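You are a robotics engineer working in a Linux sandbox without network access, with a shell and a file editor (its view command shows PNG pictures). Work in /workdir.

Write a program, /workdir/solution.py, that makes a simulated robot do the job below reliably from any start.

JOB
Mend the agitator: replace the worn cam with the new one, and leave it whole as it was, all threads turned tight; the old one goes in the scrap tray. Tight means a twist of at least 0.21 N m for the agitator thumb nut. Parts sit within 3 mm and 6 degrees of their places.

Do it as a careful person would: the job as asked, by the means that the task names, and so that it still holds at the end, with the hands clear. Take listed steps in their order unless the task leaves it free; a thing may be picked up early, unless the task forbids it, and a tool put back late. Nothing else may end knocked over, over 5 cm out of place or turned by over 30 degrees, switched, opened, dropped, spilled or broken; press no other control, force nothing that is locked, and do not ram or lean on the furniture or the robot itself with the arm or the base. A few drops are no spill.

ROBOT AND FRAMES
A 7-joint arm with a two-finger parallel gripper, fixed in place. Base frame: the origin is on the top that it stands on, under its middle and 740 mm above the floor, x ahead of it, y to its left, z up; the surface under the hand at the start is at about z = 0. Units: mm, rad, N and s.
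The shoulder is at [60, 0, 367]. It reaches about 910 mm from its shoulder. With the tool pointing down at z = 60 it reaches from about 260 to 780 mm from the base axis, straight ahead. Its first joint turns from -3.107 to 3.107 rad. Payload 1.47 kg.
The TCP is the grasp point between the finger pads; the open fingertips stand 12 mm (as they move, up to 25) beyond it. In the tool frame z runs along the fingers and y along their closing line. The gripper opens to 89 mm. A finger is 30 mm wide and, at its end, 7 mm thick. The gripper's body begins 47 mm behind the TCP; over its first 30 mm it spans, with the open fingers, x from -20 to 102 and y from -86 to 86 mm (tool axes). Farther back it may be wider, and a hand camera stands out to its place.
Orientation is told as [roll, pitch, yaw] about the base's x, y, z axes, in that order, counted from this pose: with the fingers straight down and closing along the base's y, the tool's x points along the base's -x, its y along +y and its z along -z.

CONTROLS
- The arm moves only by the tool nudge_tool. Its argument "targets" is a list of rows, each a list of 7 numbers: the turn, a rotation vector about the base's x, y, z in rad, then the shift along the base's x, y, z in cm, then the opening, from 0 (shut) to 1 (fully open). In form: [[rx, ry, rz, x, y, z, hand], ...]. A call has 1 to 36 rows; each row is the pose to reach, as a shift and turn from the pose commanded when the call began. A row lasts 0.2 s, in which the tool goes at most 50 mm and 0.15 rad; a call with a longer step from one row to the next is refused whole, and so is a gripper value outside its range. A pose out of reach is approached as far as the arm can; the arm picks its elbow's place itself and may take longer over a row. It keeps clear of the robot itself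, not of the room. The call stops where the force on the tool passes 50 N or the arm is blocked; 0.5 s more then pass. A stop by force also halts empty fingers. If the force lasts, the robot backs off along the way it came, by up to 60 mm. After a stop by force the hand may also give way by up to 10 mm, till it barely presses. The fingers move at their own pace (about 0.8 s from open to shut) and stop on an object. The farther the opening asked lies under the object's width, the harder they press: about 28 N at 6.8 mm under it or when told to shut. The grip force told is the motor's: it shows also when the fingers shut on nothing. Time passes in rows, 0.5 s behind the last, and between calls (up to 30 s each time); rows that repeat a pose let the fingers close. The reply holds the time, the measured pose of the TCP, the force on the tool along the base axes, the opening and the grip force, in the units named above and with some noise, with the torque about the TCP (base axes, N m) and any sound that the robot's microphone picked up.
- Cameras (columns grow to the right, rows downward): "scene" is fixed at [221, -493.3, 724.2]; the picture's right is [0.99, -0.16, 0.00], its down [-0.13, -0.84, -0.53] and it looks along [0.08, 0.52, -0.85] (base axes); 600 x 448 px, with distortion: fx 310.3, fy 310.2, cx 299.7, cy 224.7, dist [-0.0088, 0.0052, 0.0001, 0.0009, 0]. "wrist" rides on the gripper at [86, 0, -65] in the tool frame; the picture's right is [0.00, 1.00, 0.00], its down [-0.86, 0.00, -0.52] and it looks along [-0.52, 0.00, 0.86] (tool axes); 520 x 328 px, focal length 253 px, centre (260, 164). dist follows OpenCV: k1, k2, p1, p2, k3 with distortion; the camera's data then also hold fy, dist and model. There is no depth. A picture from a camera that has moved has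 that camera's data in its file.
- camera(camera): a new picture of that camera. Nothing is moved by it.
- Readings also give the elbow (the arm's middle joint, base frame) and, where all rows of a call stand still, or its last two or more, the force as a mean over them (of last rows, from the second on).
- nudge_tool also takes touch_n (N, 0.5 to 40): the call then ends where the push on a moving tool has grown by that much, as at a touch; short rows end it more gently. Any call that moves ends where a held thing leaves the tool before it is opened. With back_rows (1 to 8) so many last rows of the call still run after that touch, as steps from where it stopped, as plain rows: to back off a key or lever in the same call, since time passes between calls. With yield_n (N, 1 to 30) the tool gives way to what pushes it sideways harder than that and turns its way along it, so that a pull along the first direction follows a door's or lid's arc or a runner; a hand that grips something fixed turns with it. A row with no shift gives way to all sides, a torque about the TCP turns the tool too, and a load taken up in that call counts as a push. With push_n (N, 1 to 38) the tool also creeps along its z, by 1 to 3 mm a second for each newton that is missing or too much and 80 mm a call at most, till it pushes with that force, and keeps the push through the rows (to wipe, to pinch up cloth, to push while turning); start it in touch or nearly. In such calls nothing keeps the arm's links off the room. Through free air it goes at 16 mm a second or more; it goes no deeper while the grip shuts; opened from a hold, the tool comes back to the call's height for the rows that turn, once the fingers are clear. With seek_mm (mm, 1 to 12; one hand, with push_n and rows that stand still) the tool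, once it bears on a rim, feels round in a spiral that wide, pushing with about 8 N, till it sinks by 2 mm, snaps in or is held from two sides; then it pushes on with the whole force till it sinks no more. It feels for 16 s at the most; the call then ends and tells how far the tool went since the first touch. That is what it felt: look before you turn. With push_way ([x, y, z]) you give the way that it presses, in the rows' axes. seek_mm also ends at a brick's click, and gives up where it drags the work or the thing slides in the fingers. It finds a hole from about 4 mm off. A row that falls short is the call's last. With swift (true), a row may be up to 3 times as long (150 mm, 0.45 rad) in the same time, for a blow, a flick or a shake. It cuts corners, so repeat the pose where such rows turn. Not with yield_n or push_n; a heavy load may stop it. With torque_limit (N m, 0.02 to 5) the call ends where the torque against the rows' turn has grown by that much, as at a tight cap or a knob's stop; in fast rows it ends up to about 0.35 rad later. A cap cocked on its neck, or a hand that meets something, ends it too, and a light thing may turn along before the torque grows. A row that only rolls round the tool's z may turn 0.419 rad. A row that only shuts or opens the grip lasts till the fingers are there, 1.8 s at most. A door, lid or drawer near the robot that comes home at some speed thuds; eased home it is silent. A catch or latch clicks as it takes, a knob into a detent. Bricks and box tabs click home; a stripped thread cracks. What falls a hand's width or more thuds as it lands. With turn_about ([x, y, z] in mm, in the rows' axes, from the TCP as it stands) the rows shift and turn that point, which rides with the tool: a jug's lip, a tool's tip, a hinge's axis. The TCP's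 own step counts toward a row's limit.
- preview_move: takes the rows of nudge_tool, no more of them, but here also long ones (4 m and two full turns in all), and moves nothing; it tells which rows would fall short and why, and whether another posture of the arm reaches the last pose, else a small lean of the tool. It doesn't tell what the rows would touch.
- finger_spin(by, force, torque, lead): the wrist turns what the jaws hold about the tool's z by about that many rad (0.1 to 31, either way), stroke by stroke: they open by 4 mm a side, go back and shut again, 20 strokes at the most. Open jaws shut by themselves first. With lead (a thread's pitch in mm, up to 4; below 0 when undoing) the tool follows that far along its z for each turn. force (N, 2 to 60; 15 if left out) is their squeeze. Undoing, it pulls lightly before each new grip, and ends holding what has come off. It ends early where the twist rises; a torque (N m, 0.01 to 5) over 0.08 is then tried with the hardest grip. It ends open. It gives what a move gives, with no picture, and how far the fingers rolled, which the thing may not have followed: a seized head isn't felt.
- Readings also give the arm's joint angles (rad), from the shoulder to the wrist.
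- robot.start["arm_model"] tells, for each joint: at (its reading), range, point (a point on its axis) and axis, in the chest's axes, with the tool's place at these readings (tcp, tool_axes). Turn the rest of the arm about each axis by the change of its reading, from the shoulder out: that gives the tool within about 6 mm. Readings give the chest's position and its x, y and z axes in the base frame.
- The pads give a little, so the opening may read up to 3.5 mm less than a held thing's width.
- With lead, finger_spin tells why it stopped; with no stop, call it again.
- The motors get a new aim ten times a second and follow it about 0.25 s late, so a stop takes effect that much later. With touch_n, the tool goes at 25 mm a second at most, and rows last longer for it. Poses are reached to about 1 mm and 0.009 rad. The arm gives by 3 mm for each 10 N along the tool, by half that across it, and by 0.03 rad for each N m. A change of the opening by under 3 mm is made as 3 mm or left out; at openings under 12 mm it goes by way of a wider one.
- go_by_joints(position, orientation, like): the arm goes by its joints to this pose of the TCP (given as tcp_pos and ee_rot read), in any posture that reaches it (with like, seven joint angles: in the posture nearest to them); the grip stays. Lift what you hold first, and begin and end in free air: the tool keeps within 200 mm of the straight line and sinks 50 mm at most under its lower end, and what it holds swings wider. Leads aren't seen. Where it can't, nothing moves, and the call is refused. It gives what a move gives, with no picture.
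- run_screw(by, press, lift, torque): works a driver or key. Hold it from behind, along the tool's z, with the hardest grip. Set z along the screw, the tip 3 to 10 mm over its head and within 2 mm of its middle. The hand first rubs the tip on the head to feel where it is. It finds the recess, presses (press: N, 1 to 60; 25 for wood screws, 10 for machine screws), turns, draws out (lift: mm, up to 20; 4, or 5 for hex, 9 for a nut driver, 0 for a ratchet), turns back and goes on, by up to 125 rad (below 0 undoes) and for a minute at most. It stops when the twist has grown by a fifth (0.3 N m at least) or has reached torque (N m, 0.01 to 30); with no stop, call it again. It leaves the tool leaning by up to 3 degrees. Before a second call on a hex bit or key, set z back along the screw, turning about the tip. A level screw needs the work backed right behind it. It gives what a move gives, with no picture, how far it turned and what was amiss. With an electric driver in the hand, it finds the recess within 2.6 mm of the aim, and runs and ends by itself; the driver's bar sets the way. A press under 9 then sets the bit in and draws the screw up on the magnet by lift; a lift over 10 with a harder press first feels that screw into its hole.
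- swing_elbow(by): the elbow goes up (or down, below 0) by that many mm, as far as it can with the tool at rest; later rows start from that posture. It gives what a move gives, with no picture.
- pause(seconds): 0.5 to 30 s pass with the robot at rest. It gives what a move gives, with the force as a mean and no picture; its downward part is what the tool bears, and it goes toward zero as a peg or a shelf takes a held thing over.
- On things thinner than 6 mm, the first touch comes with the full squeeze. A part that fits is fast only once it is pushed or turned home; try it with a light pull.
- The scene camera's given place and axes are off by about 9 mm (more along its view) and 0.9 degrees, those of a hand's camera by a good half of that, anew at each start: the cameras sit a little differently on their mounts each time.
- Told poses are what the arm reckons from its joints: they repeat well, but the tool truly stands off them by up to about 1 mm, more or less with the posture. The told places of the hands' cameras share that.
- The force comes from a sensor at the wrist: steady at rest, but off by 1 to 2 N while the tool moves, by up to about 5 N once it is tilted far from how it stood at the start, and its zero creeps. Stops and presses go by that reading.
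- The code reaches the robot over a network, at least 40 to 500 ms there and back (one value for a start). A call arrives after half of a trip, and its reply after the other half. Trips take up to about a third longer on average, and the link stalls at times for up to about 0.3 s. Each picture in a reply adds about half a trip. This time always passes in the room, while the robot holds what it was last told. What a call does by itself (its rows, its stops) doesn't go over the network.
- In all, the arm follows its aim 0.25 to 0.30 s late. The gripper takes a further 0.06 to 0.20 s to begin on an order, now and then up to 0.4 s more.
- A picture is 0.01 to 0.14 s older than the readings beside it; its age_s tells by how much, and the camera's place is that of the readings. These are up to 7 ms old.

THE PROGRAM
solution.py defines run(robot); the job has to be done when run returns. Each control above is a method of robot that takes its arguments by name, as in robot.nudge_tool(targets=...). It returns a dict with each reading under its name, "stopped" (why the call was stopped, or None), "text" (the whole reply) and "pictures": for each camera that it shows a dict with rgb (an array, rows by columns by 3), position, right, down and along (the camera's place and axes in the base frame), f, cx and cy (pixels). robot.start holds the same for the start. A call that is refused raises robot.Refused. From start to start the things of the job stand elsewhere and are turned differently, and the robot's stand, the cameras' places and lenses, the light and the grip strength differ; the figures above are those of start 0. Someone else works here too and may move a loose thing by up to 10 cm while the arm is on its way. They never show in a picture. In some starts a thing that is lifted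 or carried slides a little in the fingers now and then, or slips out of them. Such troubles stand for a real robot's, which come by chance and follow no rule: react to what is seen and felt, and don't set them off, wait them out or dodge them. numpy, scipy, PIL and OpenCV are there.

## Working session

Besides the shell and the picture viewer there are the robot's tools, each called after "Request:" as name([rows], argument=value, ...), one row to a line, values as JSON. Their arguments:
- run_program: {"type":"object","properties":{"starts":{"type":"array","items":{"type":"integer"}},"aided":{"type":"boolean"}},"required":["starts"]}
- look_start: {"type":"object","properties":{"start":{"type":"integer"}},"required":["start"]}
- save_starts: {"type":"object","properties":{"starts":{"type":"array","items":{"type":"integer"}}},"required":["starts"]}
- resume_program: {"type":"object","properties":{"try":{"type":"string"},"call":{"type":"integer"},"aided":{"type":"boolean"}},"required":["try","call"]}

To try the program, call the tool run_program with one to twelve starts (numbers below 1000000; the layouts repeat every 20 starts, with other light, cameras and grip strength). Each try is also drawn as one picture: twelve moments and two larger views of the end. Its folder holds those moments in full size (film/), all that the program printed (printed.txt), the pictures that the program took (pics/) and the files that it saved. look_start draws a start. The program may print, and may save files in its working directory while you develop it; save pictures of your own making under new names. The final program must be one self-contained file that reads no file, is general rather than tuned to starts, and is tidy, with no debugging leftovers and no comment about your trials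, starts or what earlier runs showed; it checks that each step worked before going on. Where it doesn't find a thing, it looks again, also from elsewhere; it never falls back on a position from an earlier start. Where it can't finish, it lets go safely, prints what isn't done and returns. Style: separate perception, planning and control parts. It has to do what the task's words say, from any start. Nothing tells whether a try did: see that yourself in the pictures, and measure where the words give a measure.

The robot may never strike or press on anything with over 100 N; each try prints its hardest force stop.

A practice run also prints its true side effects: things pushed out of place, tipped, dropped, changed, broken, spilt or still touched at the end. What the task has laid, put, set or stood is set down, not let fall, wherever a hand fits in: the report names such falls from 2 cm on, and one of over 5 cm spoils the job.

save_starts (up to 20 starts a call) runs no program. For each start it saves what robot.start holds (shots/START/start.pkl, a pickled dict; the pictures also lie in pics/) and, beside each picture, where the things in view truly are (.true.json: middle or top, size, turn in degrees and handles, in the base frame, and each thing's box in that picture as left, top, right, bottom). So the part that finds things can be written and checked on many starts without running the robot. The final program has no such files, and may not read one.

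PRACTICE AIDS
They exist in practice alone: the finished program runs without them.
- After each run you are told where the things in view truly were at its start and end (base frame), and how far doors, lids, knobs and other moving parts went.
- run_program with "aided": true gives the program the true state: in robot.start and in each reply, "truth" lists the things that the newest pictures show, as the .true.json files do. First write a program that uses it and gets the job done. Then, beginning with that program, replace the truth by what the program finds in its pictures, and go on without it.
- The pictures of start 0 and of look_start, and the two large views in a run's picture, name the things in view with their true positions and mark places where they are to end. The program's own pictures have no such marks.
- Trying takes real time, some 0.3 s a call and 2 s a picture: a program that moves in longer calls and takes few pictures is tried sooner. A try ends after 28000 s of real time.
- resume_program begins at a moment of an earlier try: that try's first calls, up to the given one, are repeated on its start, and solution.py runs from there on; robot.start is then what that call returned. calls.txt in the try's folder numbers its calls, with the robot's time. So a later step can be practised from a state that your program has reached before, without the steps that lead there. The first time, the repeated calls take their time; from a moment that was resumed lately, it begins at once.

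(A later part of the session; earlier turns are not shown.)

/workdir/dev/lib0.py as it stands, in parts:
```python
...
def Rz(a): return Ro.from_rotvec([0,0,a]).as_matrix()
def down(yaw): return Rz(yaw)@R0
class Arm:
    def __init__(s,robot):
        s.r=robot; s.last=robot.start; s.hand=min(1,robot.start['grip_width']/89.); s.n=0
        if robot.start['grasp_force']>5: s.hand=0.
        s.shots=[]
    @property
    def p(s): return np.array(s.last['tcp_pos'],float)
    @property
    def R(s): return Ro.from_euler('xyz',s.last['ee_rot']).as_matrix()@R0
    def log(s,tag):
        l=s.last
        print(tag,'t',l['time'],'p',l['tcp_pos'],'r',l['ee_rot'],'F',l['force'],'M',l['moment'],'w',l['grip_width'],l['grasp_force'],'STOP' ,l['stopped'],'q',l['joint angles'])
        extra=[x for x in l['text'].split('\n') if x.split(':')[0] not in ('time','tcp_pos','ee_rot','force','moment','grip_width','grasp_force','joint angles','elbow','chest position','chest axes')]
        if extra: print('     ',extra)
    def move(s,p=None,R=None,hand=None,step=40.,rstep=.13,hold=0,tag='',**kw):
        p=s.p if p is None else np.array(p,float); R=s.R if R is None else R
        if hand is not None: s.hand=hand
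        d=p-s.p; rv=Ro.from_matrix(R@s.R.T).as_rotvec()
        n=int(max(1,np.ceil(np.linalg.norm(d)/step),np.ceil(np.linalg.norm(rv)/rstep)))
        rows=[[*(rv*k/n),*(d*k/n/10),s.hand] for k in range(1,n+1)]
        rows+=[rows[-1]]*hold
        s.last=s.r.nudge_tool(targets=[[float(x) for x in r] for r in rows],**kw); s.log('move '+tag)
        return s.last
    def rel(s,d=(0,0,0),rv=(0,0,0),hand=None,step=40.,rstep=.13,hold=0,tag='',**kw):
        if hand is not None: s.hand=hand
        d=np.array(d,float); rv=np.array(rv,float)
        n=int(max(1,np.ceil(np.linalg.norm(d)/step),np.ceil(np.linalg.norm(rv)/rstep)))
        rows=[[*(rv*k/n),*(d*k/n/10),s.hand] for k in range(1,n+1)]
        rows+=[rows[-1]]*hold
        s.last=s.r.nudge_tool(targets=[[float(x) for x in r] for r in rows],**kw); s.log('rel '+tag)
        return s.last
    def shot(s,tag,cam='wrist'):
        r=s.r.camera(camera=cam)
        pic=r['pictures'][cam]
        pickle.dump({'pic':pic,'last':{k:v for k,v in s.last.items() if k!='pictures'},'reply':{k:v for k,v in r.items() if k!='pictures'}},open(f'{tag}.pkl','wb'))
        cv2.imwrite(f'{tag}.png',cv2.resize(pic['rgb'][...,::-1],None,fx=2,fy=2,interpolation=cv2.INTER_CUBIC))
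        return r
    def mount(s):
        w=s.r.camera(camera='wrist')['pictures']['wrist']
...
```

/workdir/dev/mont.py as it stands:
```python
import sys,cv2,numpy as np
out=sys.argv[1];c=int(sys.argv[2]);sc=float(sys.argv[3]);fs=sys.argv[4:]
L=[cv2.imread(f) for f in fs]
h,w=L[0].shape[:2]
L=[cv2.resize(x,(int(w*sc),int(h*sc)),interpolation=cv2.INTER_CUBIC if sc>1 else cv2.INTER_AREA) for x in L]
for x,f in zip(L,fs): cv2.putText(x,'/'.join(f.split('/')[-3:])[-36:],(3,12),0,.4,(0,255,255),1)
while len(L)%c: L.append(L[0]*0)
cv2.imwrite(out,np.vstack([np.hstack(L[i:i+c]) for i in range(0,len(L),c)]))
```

View /workdir/dev/v.png

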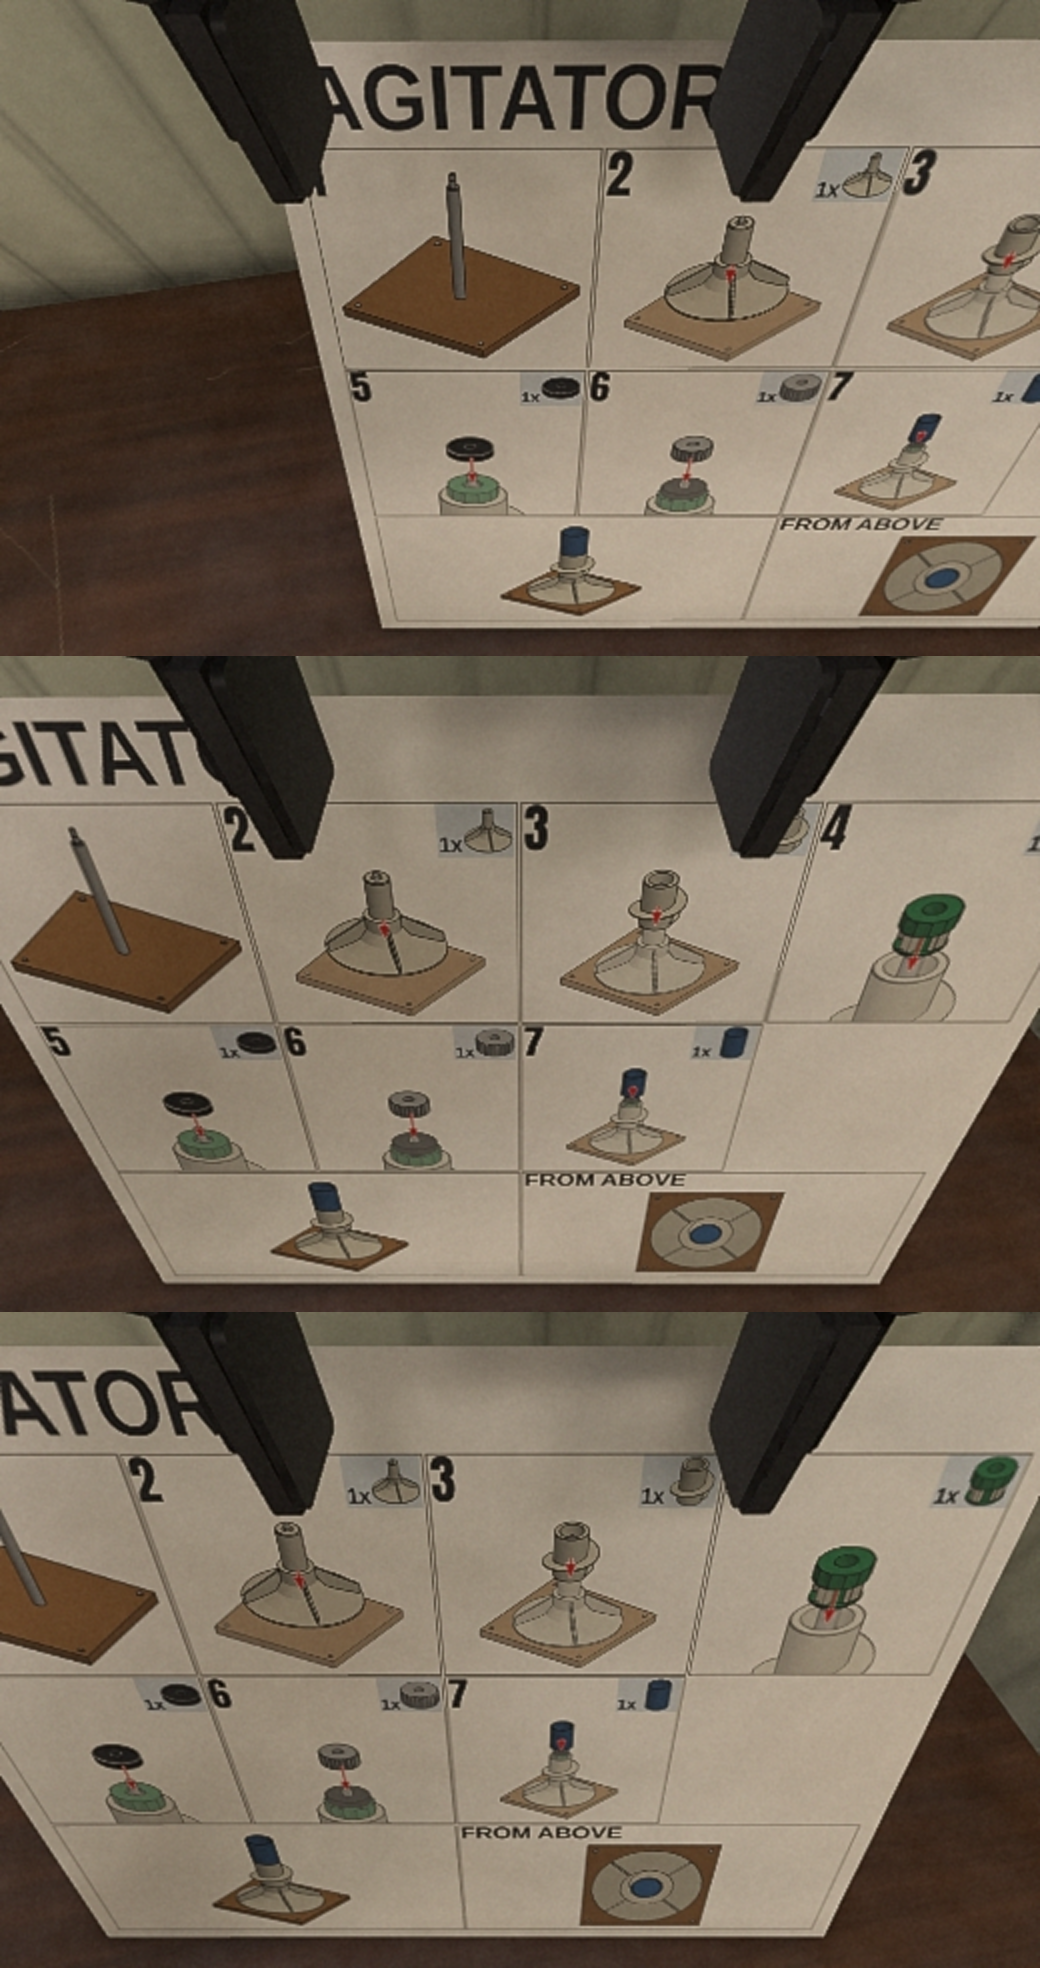

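View /workdir/dev/v2.png

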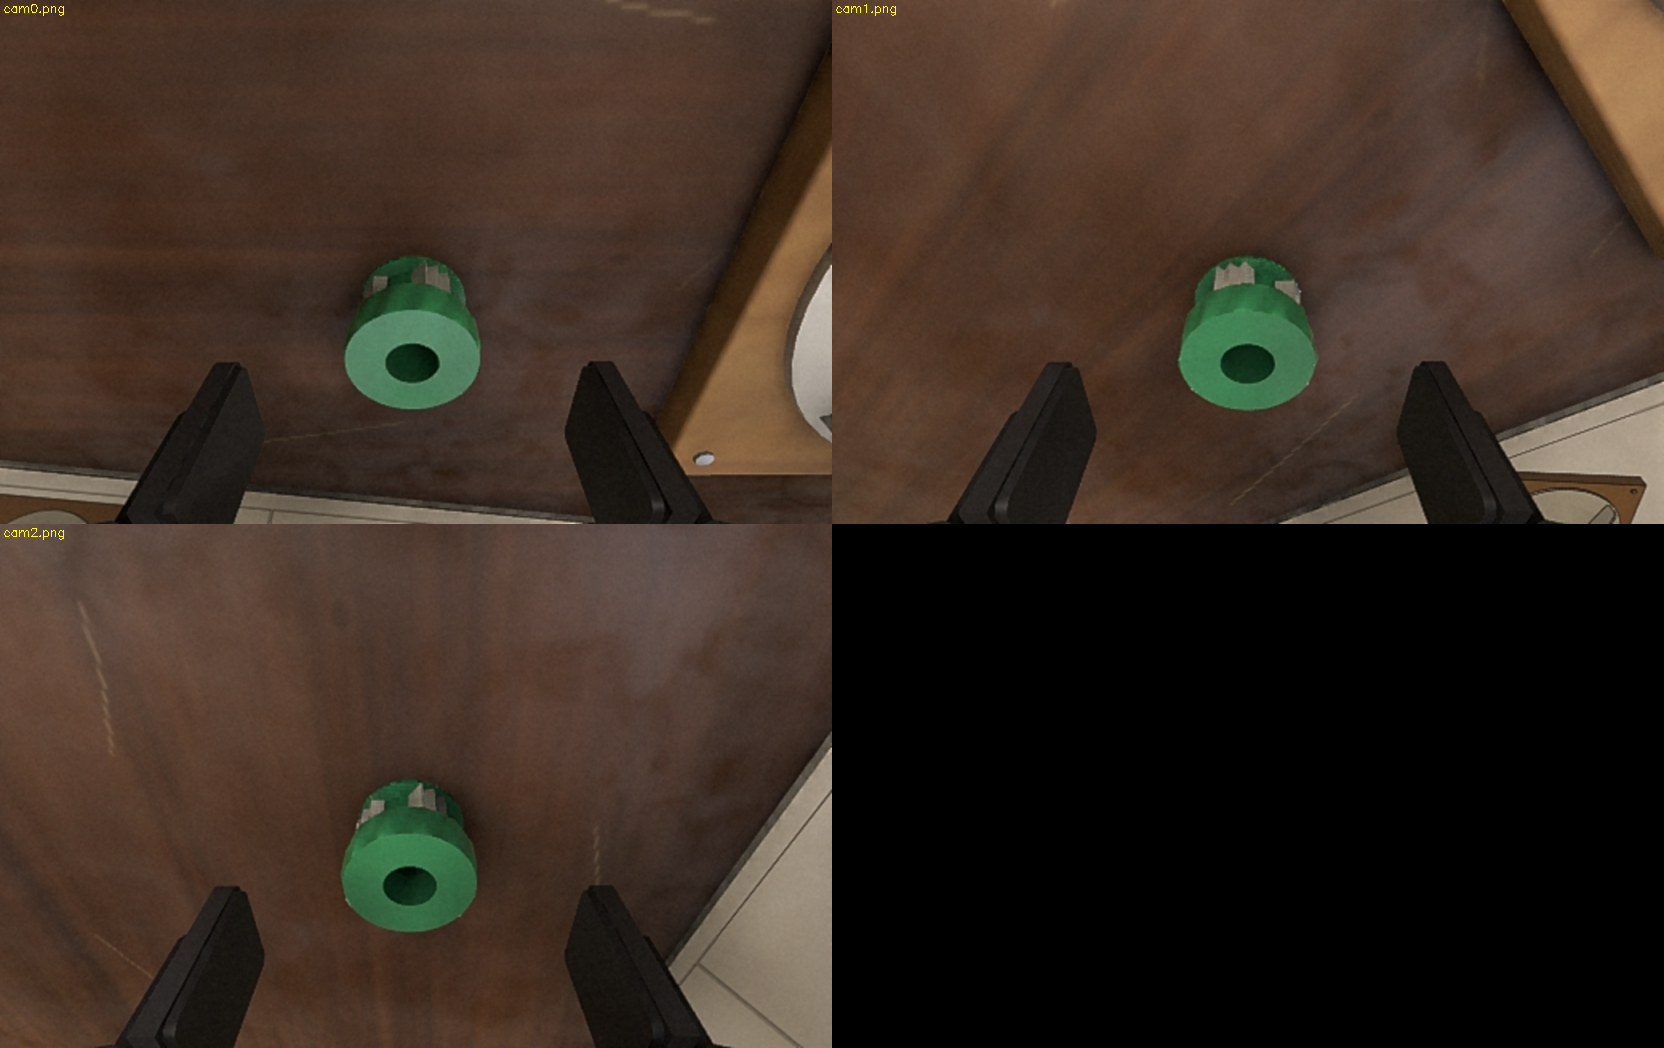

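```bash
cd /workdir && python3 - <<'E'
s=open('dev/lib0.py').read()
s=s.replace("s.shots=[]","s.cp_=s.p; s.cR=s.R")
old=s[s.index("    def move("):s.index("    def shot(")]
new='''    def move(s,p=None,R=None,hand=None,step=40.,rstep=.13,hold=0,tag='',**kw):
        p=s.cp_ if p is None else np.array(p,float); R=s.cR if R is None else R
        if hand is not None: s.hand=hand
        d=p-s.cp_; rv=Ro.from_matrix(R@s.cR.T).as_rotvec()
        n=int(max(1,np.ceil(np.linalg.norm(d)/step),np.ceil(np.linalg.norm(rv)/rstep)))
        rows=[[*(rv*k/n),*(d*k/n/10),s.hand] for k in range(1,n+1)]
        rows+=[rows[-1]]*hold
        s.last=s.r.nudge_tool(targets=[[float(x) for x in r] for r in rows],**kw); s.log(f'move {tag} {p}')
        s.cp_=p; s.cR=R
        if s.last['stopped'] or 'push_n' in kw or 'yield_n' in kw: s.sync()
        return s.last
    def sync(s): s.cp_=s.p; s.cR=s.R
    def rel(s,d=(0,0,0),rv=(0,0,0),**kw):
        return s.move(s.cp_+d,Ro.from_rotvec(rv).as_matrix()@s.cR,**kw)
    def spin(s,**kw):
        s.last=s.r.finger_spin(**kw); s.log('spin'); s.sync(); return s.last
    def pause(s,t=.5):
        s.last=s.r.pause(seconds=t); s.log('pause')
'''
s=s.replace(old,new)
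s=s.replace("'chest position','chest axes')]","'chest position','chest axes',\"joints allow a turn about the tool's z of\")]")
s=s.replace(",'q',l['joint angles'])",")")
s=s.replace("        return r\n    def mount","        if 'truth' in r: print('  TRUTH',tag,[(t['name'],t.get('centre'),t['size'],t['yaw'],t.get('tilt'),t.get('foot_top_z')) for t in r['truth'] if t['name'] not in ('leaflet','scrap','agitator base','scrap tray')])\n        return r\n    def mount")
open('dev/lib0.py','w').write(s)
E
cat dev/lib0.py > solution.py; cat >> solution.py <<'E'
def run(robot):
    a=Arm(robot)
    c=np.array([318,-160,0.])
    R=down(0)
    a.move(c+[0,0,320],R); a.shot('cup0')
    a.move(c+[0,0,275],R); a.shot('cup1')
    a.move(c+[0,0,240],R); a.shot('cup2')
    a.move(hand=52/89,hold=2); a.shot('cup3')
    for k in range(6):
        a.rel((0,0,2),hold=2)
    a.rel((0,0,70),step=10,hold=2); a.shot('cup4'); a.shot('cup4s','scene')
    a.move([450,30,322]); a.move([450,30,80],hold=2); a.move([450,30,55],step=4,touch_n=3); a.pause()
    a.move(hand=1); a.rel((0,0,60)); a.shot('cup5'); a.move([450,30,300])
    a.move(c+[0,0,300]); a.shot('nut0')
    a.move(c+[0,0,250]); a.shot('nut1')
    a.move(c+[0,0,225]); a.shot('nut2')
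    a.move(c+[0,0,250])
    a.move(c+[0,0,250],down(1.57)); a.move(c+[0,-10,215],Ro.from_rotvec([0.7,0,0]).as_matrix()@down(1.57)); a.shot('nut3')
    a.move(c+[0,0,250],down(1.57))
E
```

```text
(no output)
```

Request:
run_program(starts=[0], aided=true)

```text
start 0: the program ran to its end; ended at 40 s after 36 calls; force stops 0; side effects: none; picture: runs/004_start0/film.png
truly, at the start (base frame, mm): agitator base middle [318.0, -160.0, 86.0], turned -90.0 degrees; agitator auger middle [318.0, -160.0, 131.0], turned -90.0 degrees; new cam middle [342.0, -390.0, 17.0], turned 63.0 degrees; softener cup middle [318.0, -160.0, 214.0], turned -90.0 degrees; scrap top [231.0, 85.0, 4.0], turned -97.0 degrees; leaflet middle [560.0, -480.0, 133.0], turned -100.0 degrees
truly, at the end (base frame, mm): agitator base middle [318.0, -160.0, 86.0], turned -90.0 degrees; agitator auger middle [319.0, -160.0, 131.0], turned -90.0 degrees; new cam middle [342.0, -390.0, 17.0], turned 63.0 degrees; agitator seal middle [318.0, -160.0, 195.0], turned -90.0 degrees; agitator thumb nut middle [318.0, -160.0, 206.0], turned -90.0 degrees; softener cup middle [450.0, 30.0, 38.0], turned -90.0 degrees; worn cam middle [318.0, -160.0, 173.0], turned -90.0 degrees; scrap top [231.0, 85.0, 4.0], turned -97.0 degrees; scrap tray middle [231.0, 85.0, 15.0], turned -97.0 degrees; leaflet middle [560.0, -480.0, 133.0], turned -100.0 degrees
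, -160.0, 173.0], [44.0, 42.0, 34.0], -90.0, 0, [156.0, 190.0])]
move  [ 318. -160.  250.] t 31.6 p [318.5, -160.0, 250.3] r [0.004, 0.002, 0.002] F [0.0, 0.1, 0.1] M [-0.01, -0.01, 0.0] w 88.9 0.0 STOP None
  TRUTH nut1 [('agitator auger', [319.0, -160.0, 131.0], [96.0, 96.0, 90.0], -90.0, 0, [86.0, 176.0]), ('new cam', [342.0, -390.0, 17.0], [44.0, 42.0, 34.0], 63.0, 0, [0.0, 34.0]), ('agitator seal', [318.0, -160.0, 195.0], [38.0, 36.0, 9.0], -90.0, 0, [190.0, 199.0]), ('agitator thumb nut', [318.0, -160.0, 206.0], [32.0, 30.0, 14.0], -90.0, 0, [199.0, 213.0]), ('softener cup', [450.0, 30.0, 38.0], [58.0, 58.0, 76.0], -90.0, 0, [0.0, 76.0]), ('worn cam', [318.0, -160.0, 173.0], [44.0, 42.0, 34.0], -90.0, 0, [156.0, 190.0])]
move  [ 318. -160.  225.] t 32.5 p [317.7, -159.8, 225.4] r [0.004, 0.002, 0.0] F [0.2, 0.1, -0.1] M [0.0, 0.03, 0.0] w 88.9 0.0 STOP None
  TRUTH nut2 [('agitator auger', [319.0, -160.0, 131.0], [96.0, 96.0, 90.0], -90.0, 0, [86.0, 176.0]), ('new cam', [342.0, -390.0, 17.0], [44.0, 42.0, 34.0], 63.0, 0, [0.0, 34.0]), ('agitator seal', [318.0, -160.0, 195.0], [38.0, 36.0, 9.0], -90.0, 0, [190.0, 199.0]), ('agitator thumb nut', [318.0, -160.0, 206.0], [32.0, 30.0, 14.0], -90.0, 0, [199.0, 213.0]), ('softener cup', [450.0, 30.0, 38.0], [58.0, 58.0, 76.0], -90.0, 0, [0.0, 76.0]), ('worn cam', [318.0, -160.0, 173.0], [44.0, 42.0, 34.0], -90.0, 0, [156.0, 190.0])]
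move  [ 318. -160.  250.] t 33.4 p [318.0, -160.2, 250.3] r [0.0, 0.0, 0.002] F [0.2, 0.1, 0.3] M [-0.01, 0.02, 0.0] w 88.9 0.0 STOP None
move  [ 318. -160.  250.] t 36.6 p [318.4, -159.7, 249.9] r [0.002, 0.0, 1.571] F [0.1, 0.1, 0.6] M [-0.02, 0.01, 0.0] w 88.9 0.1 STOP None
move  [ 318. -170.  215.] t 38.4 p [318.1, -170.7, 215.6] r [-0.001, -0.7, 1.571] F [-0.1, 0.2, 0.1] M [-0.03, -0.03, -0.01] w 88.9 0.0 STOP None
  TRUTH nut3 [('agitator auger', [319.0, -160.0, 131.0], [96.0, 96.0, 90.0], -90.0, 0, [86.0, 176.0]), ('new cam', [342.0, -390.0, 17.0], [44.0, 42.0, 34.0], 63.0, 0, [0.0, 34.0]), ('agitator seal', [318.0, -160.0, 195.0], [38.0, 36.0, 9.0], -90.0, 0, [190.0, 199.0]), ('agitator thumb nut', [318.0, -160.0, 206.0], [32.0, 30.0, 14.0], -90.0, 0, [199.0, 213.0]), ('softener cup', [450.0, 30.0, 38.0], [58.0, 58.0, 76.0], -90.0, 0, [0.0, 76.0]), ('worn cam', [318.0, -160.0, 173.0], [44.0, 42.0, 34.0], -90.0, 0, [156.0, 190.0])]
move  [ 318. -160.  250.] t 40.3 p [317.8, -160.6, 250.0] r [-0.003, 0.0, 1.567] F [0.1, 0.2, 0.4] M [-0.04, 0.0, -0.01] w 88.9 0.0 STOP None
```

```bash
cd /workdir/runs/004_start0 && grep -v TRUTH printed.txt | head -24; cat calls.txt | tr '\n' ';'; python3 /workdir/dev/mont.py /workdir/dev/v.png 3 0.6 cup[0-5].png nut[123].png
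```

```text
move  [ 318. -160.  320.] t 1.4 p [317.2, -160.4, 319.9] r [-0.002, 0.0, 0.002] F [0.1, 0.2, -0.2] M [-0.02, 0.03, 0.01] w 88.9 0.0 STOP None
move  [ 318. -160.  275.] t 2.5 p [317.9, -160.1, 274.9] r [0.002, 0.002, 0.0] F [0.1, 0.0, 0.0] M [-0.01, 0.01, 0.0] w 88.9 0.0 STOP None
move  [ 318. -160.  240.] t 3.4 p [317.3, -159.8, 239.7] r [0.002, 0.002, 0.0] F [-0.4, -0.1, -0.3] M [0.01, -0.04, 0.0] w 88.9 0.0 STOP None
move  [ 318. -160.  240.] t 5.8 p [317.4, -159.7, 239.8] r [0.002, 0.0, 0.0] F [-0.1, -0.1, 0.2] M [-0.02, 0.0, 0.0] w 58.1 21.9 STOP None
      ['mean force: [-0.01, -0.11, 0.2]']
move  [ 318. -160.  242.] t 7.2 p [318.0, -159.6, 240.4] r [0.003, 0.002, 0.0] F [-0.7, 0.2, -4.2] M [0.05, -0.01, -0.01] w 58.1 21.4 STOP None
      ['mean force: [-0.44, 0.02, -3.53]']
move  [ 318. -160.  244.] t 8.3 p [317.9, -160.6, 243.6] r [0.0, 0.0, 0.0] F [0.3, 0.1, -0.5] M [-0.02, 0.05, -0.01] w 58.1 21.4 STOP None
      ['mean force: [-0.02, 0.2, -0.34]', 'heard: pop']
move  [ 318. -160.  246.] t 9.5 p [317.8, -160.4, 245.4] r [0.002, 0.0, 0.0] F [0.1, 0.0, -0.5] M [-0.01, 0.02, -0.01] w 58.1 21.8 STOP None
      ['mean force: [0.1, 0.11, -0.31]']
move  [ 318. -160.  248.] t 10.7 p [317.5, -160.0, 248.2] r [0.002, 0.0, 0.0] F [0.3, 0.1, -0.6] M [-0.02, 0.04, 0.0] w 58.1 21.5 STOP None
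      ['mean force: [0.16, 0.09, -0.18]']
move  [ 318. -160.  250.] t 11.9 p [317.5, -160.2, 250.0] r [0.002, 0.0, 0.0] F [-0.1, 0.0, -0.5] M [0.0, -0.02, -0.01] w 58.1 21.7 STOP None
      ['mean force: [0.19, 0.01, -0.42]']
move  [ 318. -160.  252.] t 13.1 p [317.5, -160.1, 251.8] r [0.002, 0.0, 0.0] F [0.2, -0.3, -0.1] M [0.04, 0.02, -0.01] w 58.1 21.2 STOP None
      ['mean force: [0.0, -0.04, -0.32]']
move  [ 318. -160.  322.] t 15.5 p [318.0, -159.9, 322.4] r [0.002, 0.0, 0.0] F [0.2, 0.3, -0.5] M [-0.04, 0.02, 0.0] w 58.1 21.5 STOP None
      ['mean force: [0.08, 0.21, -0.4]']
move  [450.  30. 322.] t 18.3 p [449.6, 29.1, 321.7] r [0.002, 0.0, 0.0] F [0.1, -0.1, -0.5] M [0.01, 0.0, -0.02] w 58.1 21.7 STOP None
move  [450.  30.  80.] t 21.6 p [450.1, 30.1, 79.7] r [0.002, 0.0, 0.0] F [-0.1, 0.0, -0.4] M [-0.01, -0.02, 0.0] w 58.1 21.2 STOP None
      ['mean force: [0.32, 0.11, -0.85]']
move  [450.  30.  55.] t 23.5 p [449.7, 29.8, 63.7] r [0.002, 0.0, 0.002] F [0.2, 0.1, 0.2] M [0.01, -0.02, 0.0] w 58.1 21.8 STOP stopped in row 6: the force on the tool changed by as much as was asked; the commanded pose now lies on the row's line, as far along as the tool got
      ["stopped in row 6: the force on the tool changed by as much as was asked; the commanded pose now lies on the row's line, as far along as the tool got"]
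1 1.4 s nudge_tool;2 1.4 s camera;3 2.5 s nudge_tool;4 2.5 s camera;5 3.4 s nudge_tool;6 3.5 s camera;7 5.8 s nudge_tool;8 5.9 s camera;9 7.2 s nudge_tool;10 8.3 s nudge_tool;11 9.5 s nudge_tool;12 10.7 s nudge_tool;13 11.9 s nudge_tool;14 13.1 s nudge_tool;15 15.5 s nudge_tool;16 15.6 s camera;17 15.7 s camera;18 18.3 s nudge_tool;19 21.6 s nudge_tool;20 23.5 s nudge_tool;21 24.5 s pause;22 25.7 s nudge_tool;23 26.8 s nudge_tool;24 26.9 s camera;25 28.5 s nudge_tool;26 30.5 s nudge_tool;27 30.5 s camera;28 31.6 s nudge_tool;29 31.6 s camera;30 32.5 s nudge_tool;31 32.5 s camera;32 33.4 s nudge_tool;33 36.6 s nudge_tool;34 38.4 s nudge_tool;35 38.4 s camera;36 40.3 s nudge_tool;
```

View /workdir/dev/v.png

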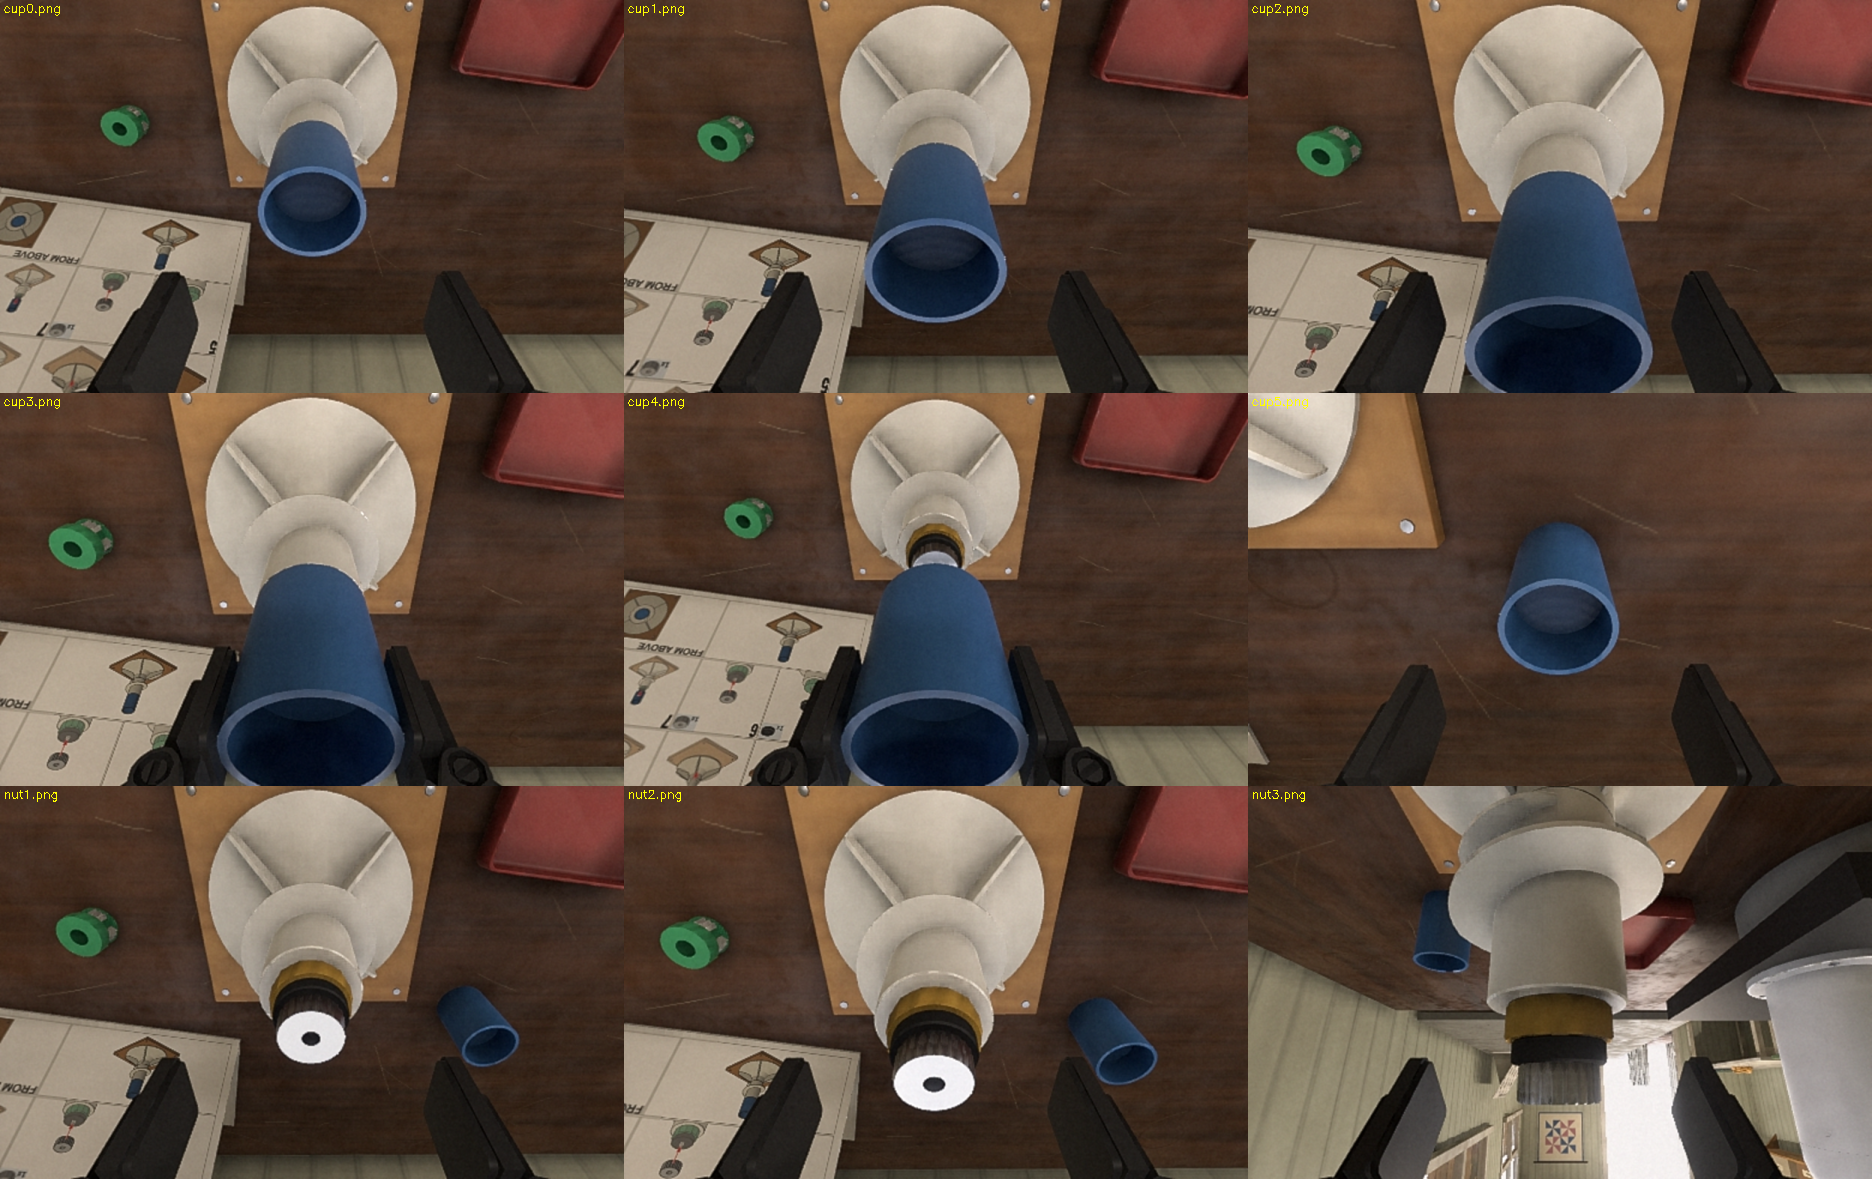

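```bash
cd /workdir && sed -i "s/not in ('leaflet','scrap','agitator base','scrap tray')\])/not in s.skip])/; s/class Arm:/class Arm:\n    skip=('leaflet','scrap','agitator base','scrap tray')/; s/(t\['name'\],t.get('centre'),t\['size'\],t\['yaw'\],t.get('tilt'),t.get('foot_top_z'))/(t['name'][-7:],t.get('centre'),t['yaw'],t.get('tilt'))/" dev/lib0.py && cat dev/lib0.py > solution.py; cat >> solution.py <<'E'
def run(robot):
    a=Arm(robot); a.skip+=('new cam','softener cup')
    c=np.array([318,-160,0.])
    a.move(c+[0,0,226],down(0))
    a.move(hand=0,hold=2); a.shot('g0')
    for k in range(4):
        a.rel(rv=(0,0,.06),hold=1)
    a.shot('g1')
    for k in range(8):
        a.spin(by=-6.28,lead=-1.25,force=20); a.shot(f's{k}')
        if a.last['grip_width']<33.5: break
E
```

```text
(no output)
```

Request:
resume_program(try="004_start0", call=32, aided=true)

```text
start 0: the program ran to its end; ended at 330 s after 24 calls; force stops 0; side effects: none; picture: runs/005_start0/film.png
truly, at the start (base frame, mm): agitator base middle [318.0, -160.0, 86.0], turned -90.0 degrees; agitator auger middle [318.0, -160.0, 131.0], turned -90.0 degrees; new cam middle [342.0, -390.0, 17.0], turned 63.0 degrees; softener cup middle [318.0, -160.0, 214.0], turned -90.0 degrees; scrap top [231.0, 85.0, 4.0], turned -97.0 degrees; leaflet middle [560.0, -480.0, 133.0], turned -100.0 degrees
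truly, at the end (base frame, mm): agitator base middle [318.0, -160.0, 86.0], turned -90.0 degrees; agitator auger middle [319.0, -160.0, 131.0], turned -90.0 degrees; new cam middle [342.0, -390.0, 17.0], turned 63.0 degrees; agitator seal middle [318.0, -160.0, 195.0], turned -90.0 degrees; agitator thumb nut middle [318.0, -160.0, 213.0], turned -116.0 degrees; softener cup middle [450.0, 30.0, 38.0], turned -90.0 degrees; worn cam middle [318.0, -160.0, 173.0], turned -90.0 degrees; scrap top [231.0, 85.0, 4.0], turned -97.0 degrees; scrap tray middle [231.0, 85.0, 15.0], turned -97.0 degrees; leaflet middle [560.0, -480.0, 133.0], turned -100.0 degrees
0], -77.0, 0), ('orn cam', [318.0, -160.0, 173.0], -90.0, 0)]
spin t 137.4 p [318.0, -160.0, 229.4] r [-0.014, 0.007, -2.909] F [0.3, -0.2, 0.2] M [0.02, 0.03, 0.0] w 47.9 0.2 STOP None
      ['mean force: [0.2, -0.16, 0.22]', 'fingers rolled: -6.283', 'strokes: 4']
  TRUTH s2 [('r auger', [319.0, -160.0, 131.0], -90.0, 0), ('or seal', [318.0, -160.0, 195.0], -90.0, 0), ('umb nut', [318.0, -160.0, 210.0], -78.0, 0), ('orn cam', [318.0, -160.0, 173.0], -90.0, 0)]
spin t 173.9 p [317.8, -160.4, 230.6] r [-0.026, 0.016, -2.896] F [0.2, -0.2, 0.5] M [0.02, 0.03, 0.0] w 47.9 0.0 STOP None
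      ['mean force: [0.32, -0.15, 0.16]', 'fingers rolled: -6.283', 'strokes: 4']
  TRUTH s3 [('r auger', [319.0, -160.0, 131.0], -90.0, 0), ('or seal', [318.0, -160.0, 195.0], -90.0, 0), ('umb nut', [318.0, -160.0, 211.0], -78.0, 0), ('orn cam', [318.0, -160.0, 173.0], -90.0, 0)]
spin t 212.3 p [317.7, -160.2, 232.5] r [-0.026, 0.021, -2.887] F [0.0, -0.2, 0.3] M [0.03, -0.02, 0.0] w 47.9 0.1 STOP None
      ['mean force: [0.16, -0.26, 0.18]', 'fingers rolled: -6.283', 'strokes: 4']
  TRUTH s4 [('r auger', [319.0, -160.0, 131.0], -90.0, 0), ('or seal', [318.0, -160.0, 195.0], -90.0, 0), ('umb nut', [318.0, -160.0, 213.0], -79.0, 0), ('orn cam', [318.0, -160.0, 173.0], -90.0, 0)]
spin t 248.3 p [317.2, -160.6, 234.7] r [0.044, 0.012, -0.796] F [0.2, -0.5, 0.6] M [0.05, 0.02, 0.01] w 47.9 0.0 STOP None
      ['mean force: [0.24, -0.1, 0.36]', 'fingers rolled: -6.283', 'strokes: 5']
  TRUTH s5 [('r auger', [319.0, -160.0, 131.0], -90.0, 0), ('or seal', [318.0, -160.0, 195.0], -90.0, 0), ('umb nut', [318.0, -160.0, 213.0], -118.0, 0), ('orn cam', [318.0, -160.0, 173.0], -90.0, 0)]
spin t 289.6 p [318.6, -161.3, 235.7] r [0.035, 0.01, -0.749] F [-0.1, 0.1, 0.3] M [-0.04, -0.02, 0.01] w 46.7 0.0 STOP None
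      ['mean force: [0.11, -0.12, 0.03]', 'fingers rolled: -6.283', 'strokes: 4']
  TRUTH s6 [('r auger', [319.0, -160.0, 131.0], -90.0, 0), ('or seal', [318.0, -160.0, 195.0], -90.0, 0), ('umb nut', [318.0, -160.0, 213.0], -116.0, 0), ('orn cam', [318.0, -160.0, 173.0], -90.0, 0)]
spin t 330.3 p [318.8, -161.3, 237.1] r [0.03, 0.014, -0.763] F [0.2, 0.3, -0.2] M [-0.06, 0.0, 0.01] w 46.7 0.0 STOP None
      ['mean force: [0.14, 0.18, -0.04]', 'fingers rolled: -6.283', 'strokes: 4']
  TRUTH s7 [('r auger', [319.0, -160.0, 131.0], -90.0, 0), ('or seal', [318.0, -160.0, 195.0], -90.0, 0), ('umb nut', [318.0, -160.0, 213.0], -116.0, 0), ('orn cam', [318.0, -160.0, 173.0], -90.0, 0)]
```

```bash
cd /workdir/runs/005_start0 && head -20 printed.txt | cut -c1-330; python3 /workdir/dev/mont.py /workdir/dev/v.png 3 0.6 g0.png s[04567].png
```

```text
move  [ 318. -160.  226.] t 34.2 p [318.6, -159.8, 225.5] r [0.003, 0.002, 0.0] F [0.3, -0.1, 0.2] M [0.02, 0.04, -0.01] w 88.9 0.1 STOP None
move  [ 318. -160.  226.] t 36.2 p [318.5, -159.9, 225.5] r [0.002, 0.0, 0.0] F [-0.6, 0.0, 1.4] M [0.06, 0.07, 0.08] w 31.9 27.9 STOP None
      ['mean force: [0.02, -0.6, 0.4]']
  TRUTH g0 [('r auger', [319.0, -160.0, 131.0], -90.0, 0), ('or seal', [318.0, -160.0, 195.0], -90.0, 0), ('umb nut', [318.0, -160.0, 206.0], -90.0, 0), ('orn cam', [318.0, -160.0, 173.0], -90.0, 0)]
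move  [ 318. -160.  226.] t 37.3 p [318.5, -159.8, 225.5] r [0.002, 0.0, 0.061] F [-1.0, 1.1, 1.8] M [-0.24, -0.09, 0.05] w 31.9 28.2 STOP None
move  [ 318. -160.  226.] t 38.3 p [318.5, -159.8, 225.5] r [0.002, 0.0, 0.117] F [0.8, 1.1, 0.0] M [0.07, 0.03, 0.04] w 31.9 27.9 STOP None
move  [ 318. -160.  226.] t 39.3 p [318.5, -159.8, 225.5] r [0.002, 0.0, 0.18] F [1.5, -1.0, 0.1] M [0.22, 0.04, 0.0] w 31.9 28.3 STOP None
move  [ 318. -160.  226.] t 40.3 p [318.5, -159.7, 225.5] r [0.002, 0.0, 0.236] F [1.7, 0.4, 0.4] M [0.14, 0.06, 0.03] w 31.9 28.0 STOP None
  TRUTH g1 [('r auger', [319.0, -160.0, 131.0], -90.0, 0), ('or seal', [318.0, -160.0, 195.0], -90.0, 0), ('umb nut', [318.0, -160.0, 206.0], -77.0, 0), ('orn cam', [318.0, -160.0, 173.0], -90.0, 0)]
spin t 64.7 p [318.3, -159.7, 227.0] r [-0.002, 0.002, -2.904] F [0.5, -0.1, 0.2] M [0.01, 0.07, -0.01] w 47.9 0.0 STOP None
      ['mean force: [0.13, -0.05, 0.09]', 'fingers rolled: -6.283', 'strokes: 3']
  TRUTH s0 [('r auger', [319.0, -160.0, 131.0], -90.0, 0), ('or seal', [318.0, -160.0, 195.0], -90.0, 0), ('umb nut', [318.0, -160.0, 208.0], -77.0, 0), ('orn cam', [318.0, -160.0, 173.0], -90.0, 0)]
spin t 101.2 p [318.3, -159.9, 228.0] r [-0.007, 0.007, -2.901] F [0.4, 0.1, 0.3] M [-0.02, 0.06, -0.01] w 47.9 0.0 STOP None
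      ['mean force: [0.24, 0.08, 0.18]', 'fingers rolled: -6.283', 'strokes: 4']
  TRUTH s1 [('r auger', [319.0, -160.0, 131.0], -90.0, 0), ('or seal', [318.0, -160.0, 195.0], -90.0, 0), ('umb nut', [318.0, -160.0, 209.0], -77.0, 0), ('orn cam', [318.0, -160.0, 173.0], -90.0, 0)]
spin t 137.4 p [318.0, -160.0, 229.4] r [-0.014, 0.007, -2.909] F [0.3, -0.2, 0.2] M [0.02, 0.03, 0.0] w 47.9 0.2 STOP None
      ['mean force: [0.2, -0.16, 0.22]', 'fingers rolled: -6.283', 'strokes: 4']
  TRUTH s2 [('r auger', [319.0, -160.0, 131.0], -90.0, 0), ('or seal', [318.0, -160.0, 195.0], -90.0, 0), ('umb nut', [318.0, -160.0, 210.0], -78.0, 0), ('orn cam', [318.0, -160.0, 173.0], -90.0, 0)]
spin t 173.9 p [317.8, -160.4, 230.6] r [-0.026, 0.016, -2.896] F [0.2, -0.2, 0.5] M [0.02, 0.03, 0.0] w 47.9 0.0 STOP None
      ['mean force: [0.32, -0.15, 0.16]', 'fingers rolled: -6.283', 'strokes: 4']
```

View /workdir/dev/v.png

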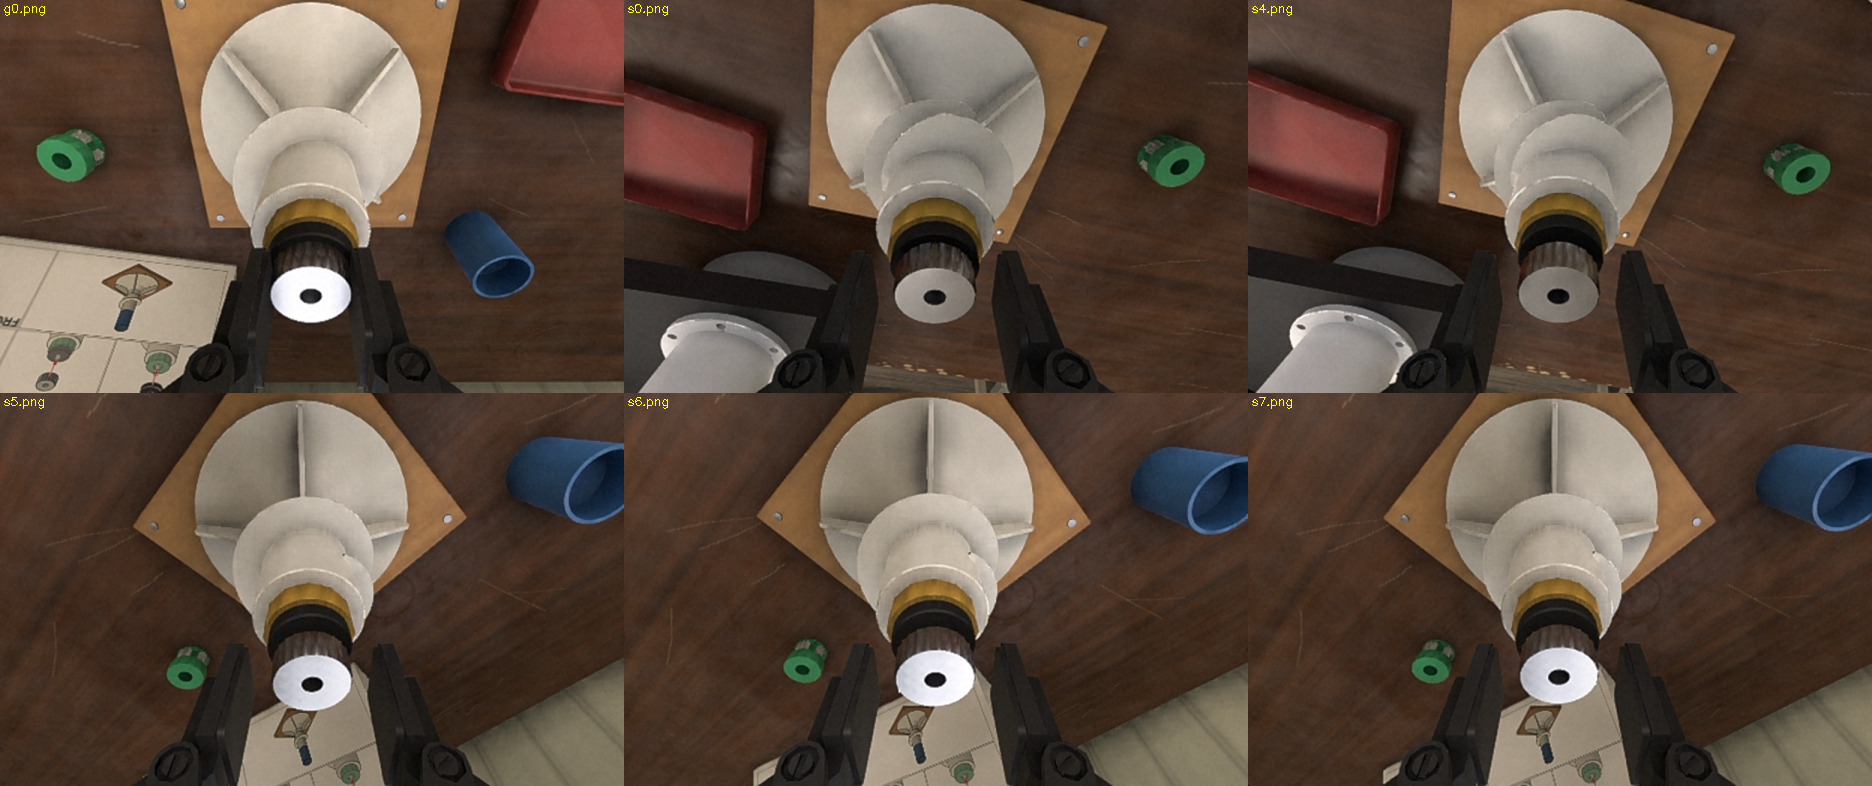

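```bash
cd /workdir && python3 - <<'E'
s=open('dev/lib0.py').read()
s=s.replace("    def sync(s)",'''    def roll(s,ang,dz=0,rstep=.3,hand=None,hold=0,**kw):
        if hand is not None: s.hand=hand
        n=int(np.ceil(abs(ang)/rstep))
        rows=[[0,0,ang*k/n,0,0,dz*k/n/10,s.hand] for k in range(1,n+1)]
        rows+=[rows[-1]]*hold
        s.last=s.r.nudge_tool(targets=[[float(x) for x in r] for r in rows],**kw)
        s.cp_=s.cp_+[0,0,dz]; s.cR=Rz(ang)@s.cR; s.log(f'roll {s.cp_[2]:.1f} q3 {s.last["joint angles"][2]} q7 {s.last["joint angles"][6]}')
        if s.last['stopped'] or 'push_n' in kw or 'yield_n' in kw: s.sync()
    def sync(s)''')
open('dev/lib0.py','w').write(s)
E
cat dev/lib0.py > solution.py; cat >> solution.py <<'E'
def run(robot):
    a=Arm(robot); a.skip+=('new cam','softener cup','agitator auger','worn cam')
    c=np.array([318,-160,0.])
    a.cp_=c+[0,0,250]; a.cR=down(0)
    a.move(c+[0,0,226],down(np.radians(18)))
    S=np.radians(216)
    for k in range(11):
        a.move(hand=0,hold=2)
        try:
            a.roll(S,1.25*S/6.283,hold=2)
        except robot.Refused as e:
            print(e); a.roll(S,1.25*S/6.283,rstep=.14,hold=2)
        a.rel((0,0,2),hold=2)
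        a.shot(f's{k}')
        if a.last['force'][2]>-1.5: break
        a.rel((0,0,-2))
        a.move(hand=.5)
        a.roll(-S,rstep=.41)
    a.rel((0,0,10),hold=2); a.shot('e0')
    a.rel((0,0,20),hold=2); a.shot('e1')
E
```

```text
(no output)
```

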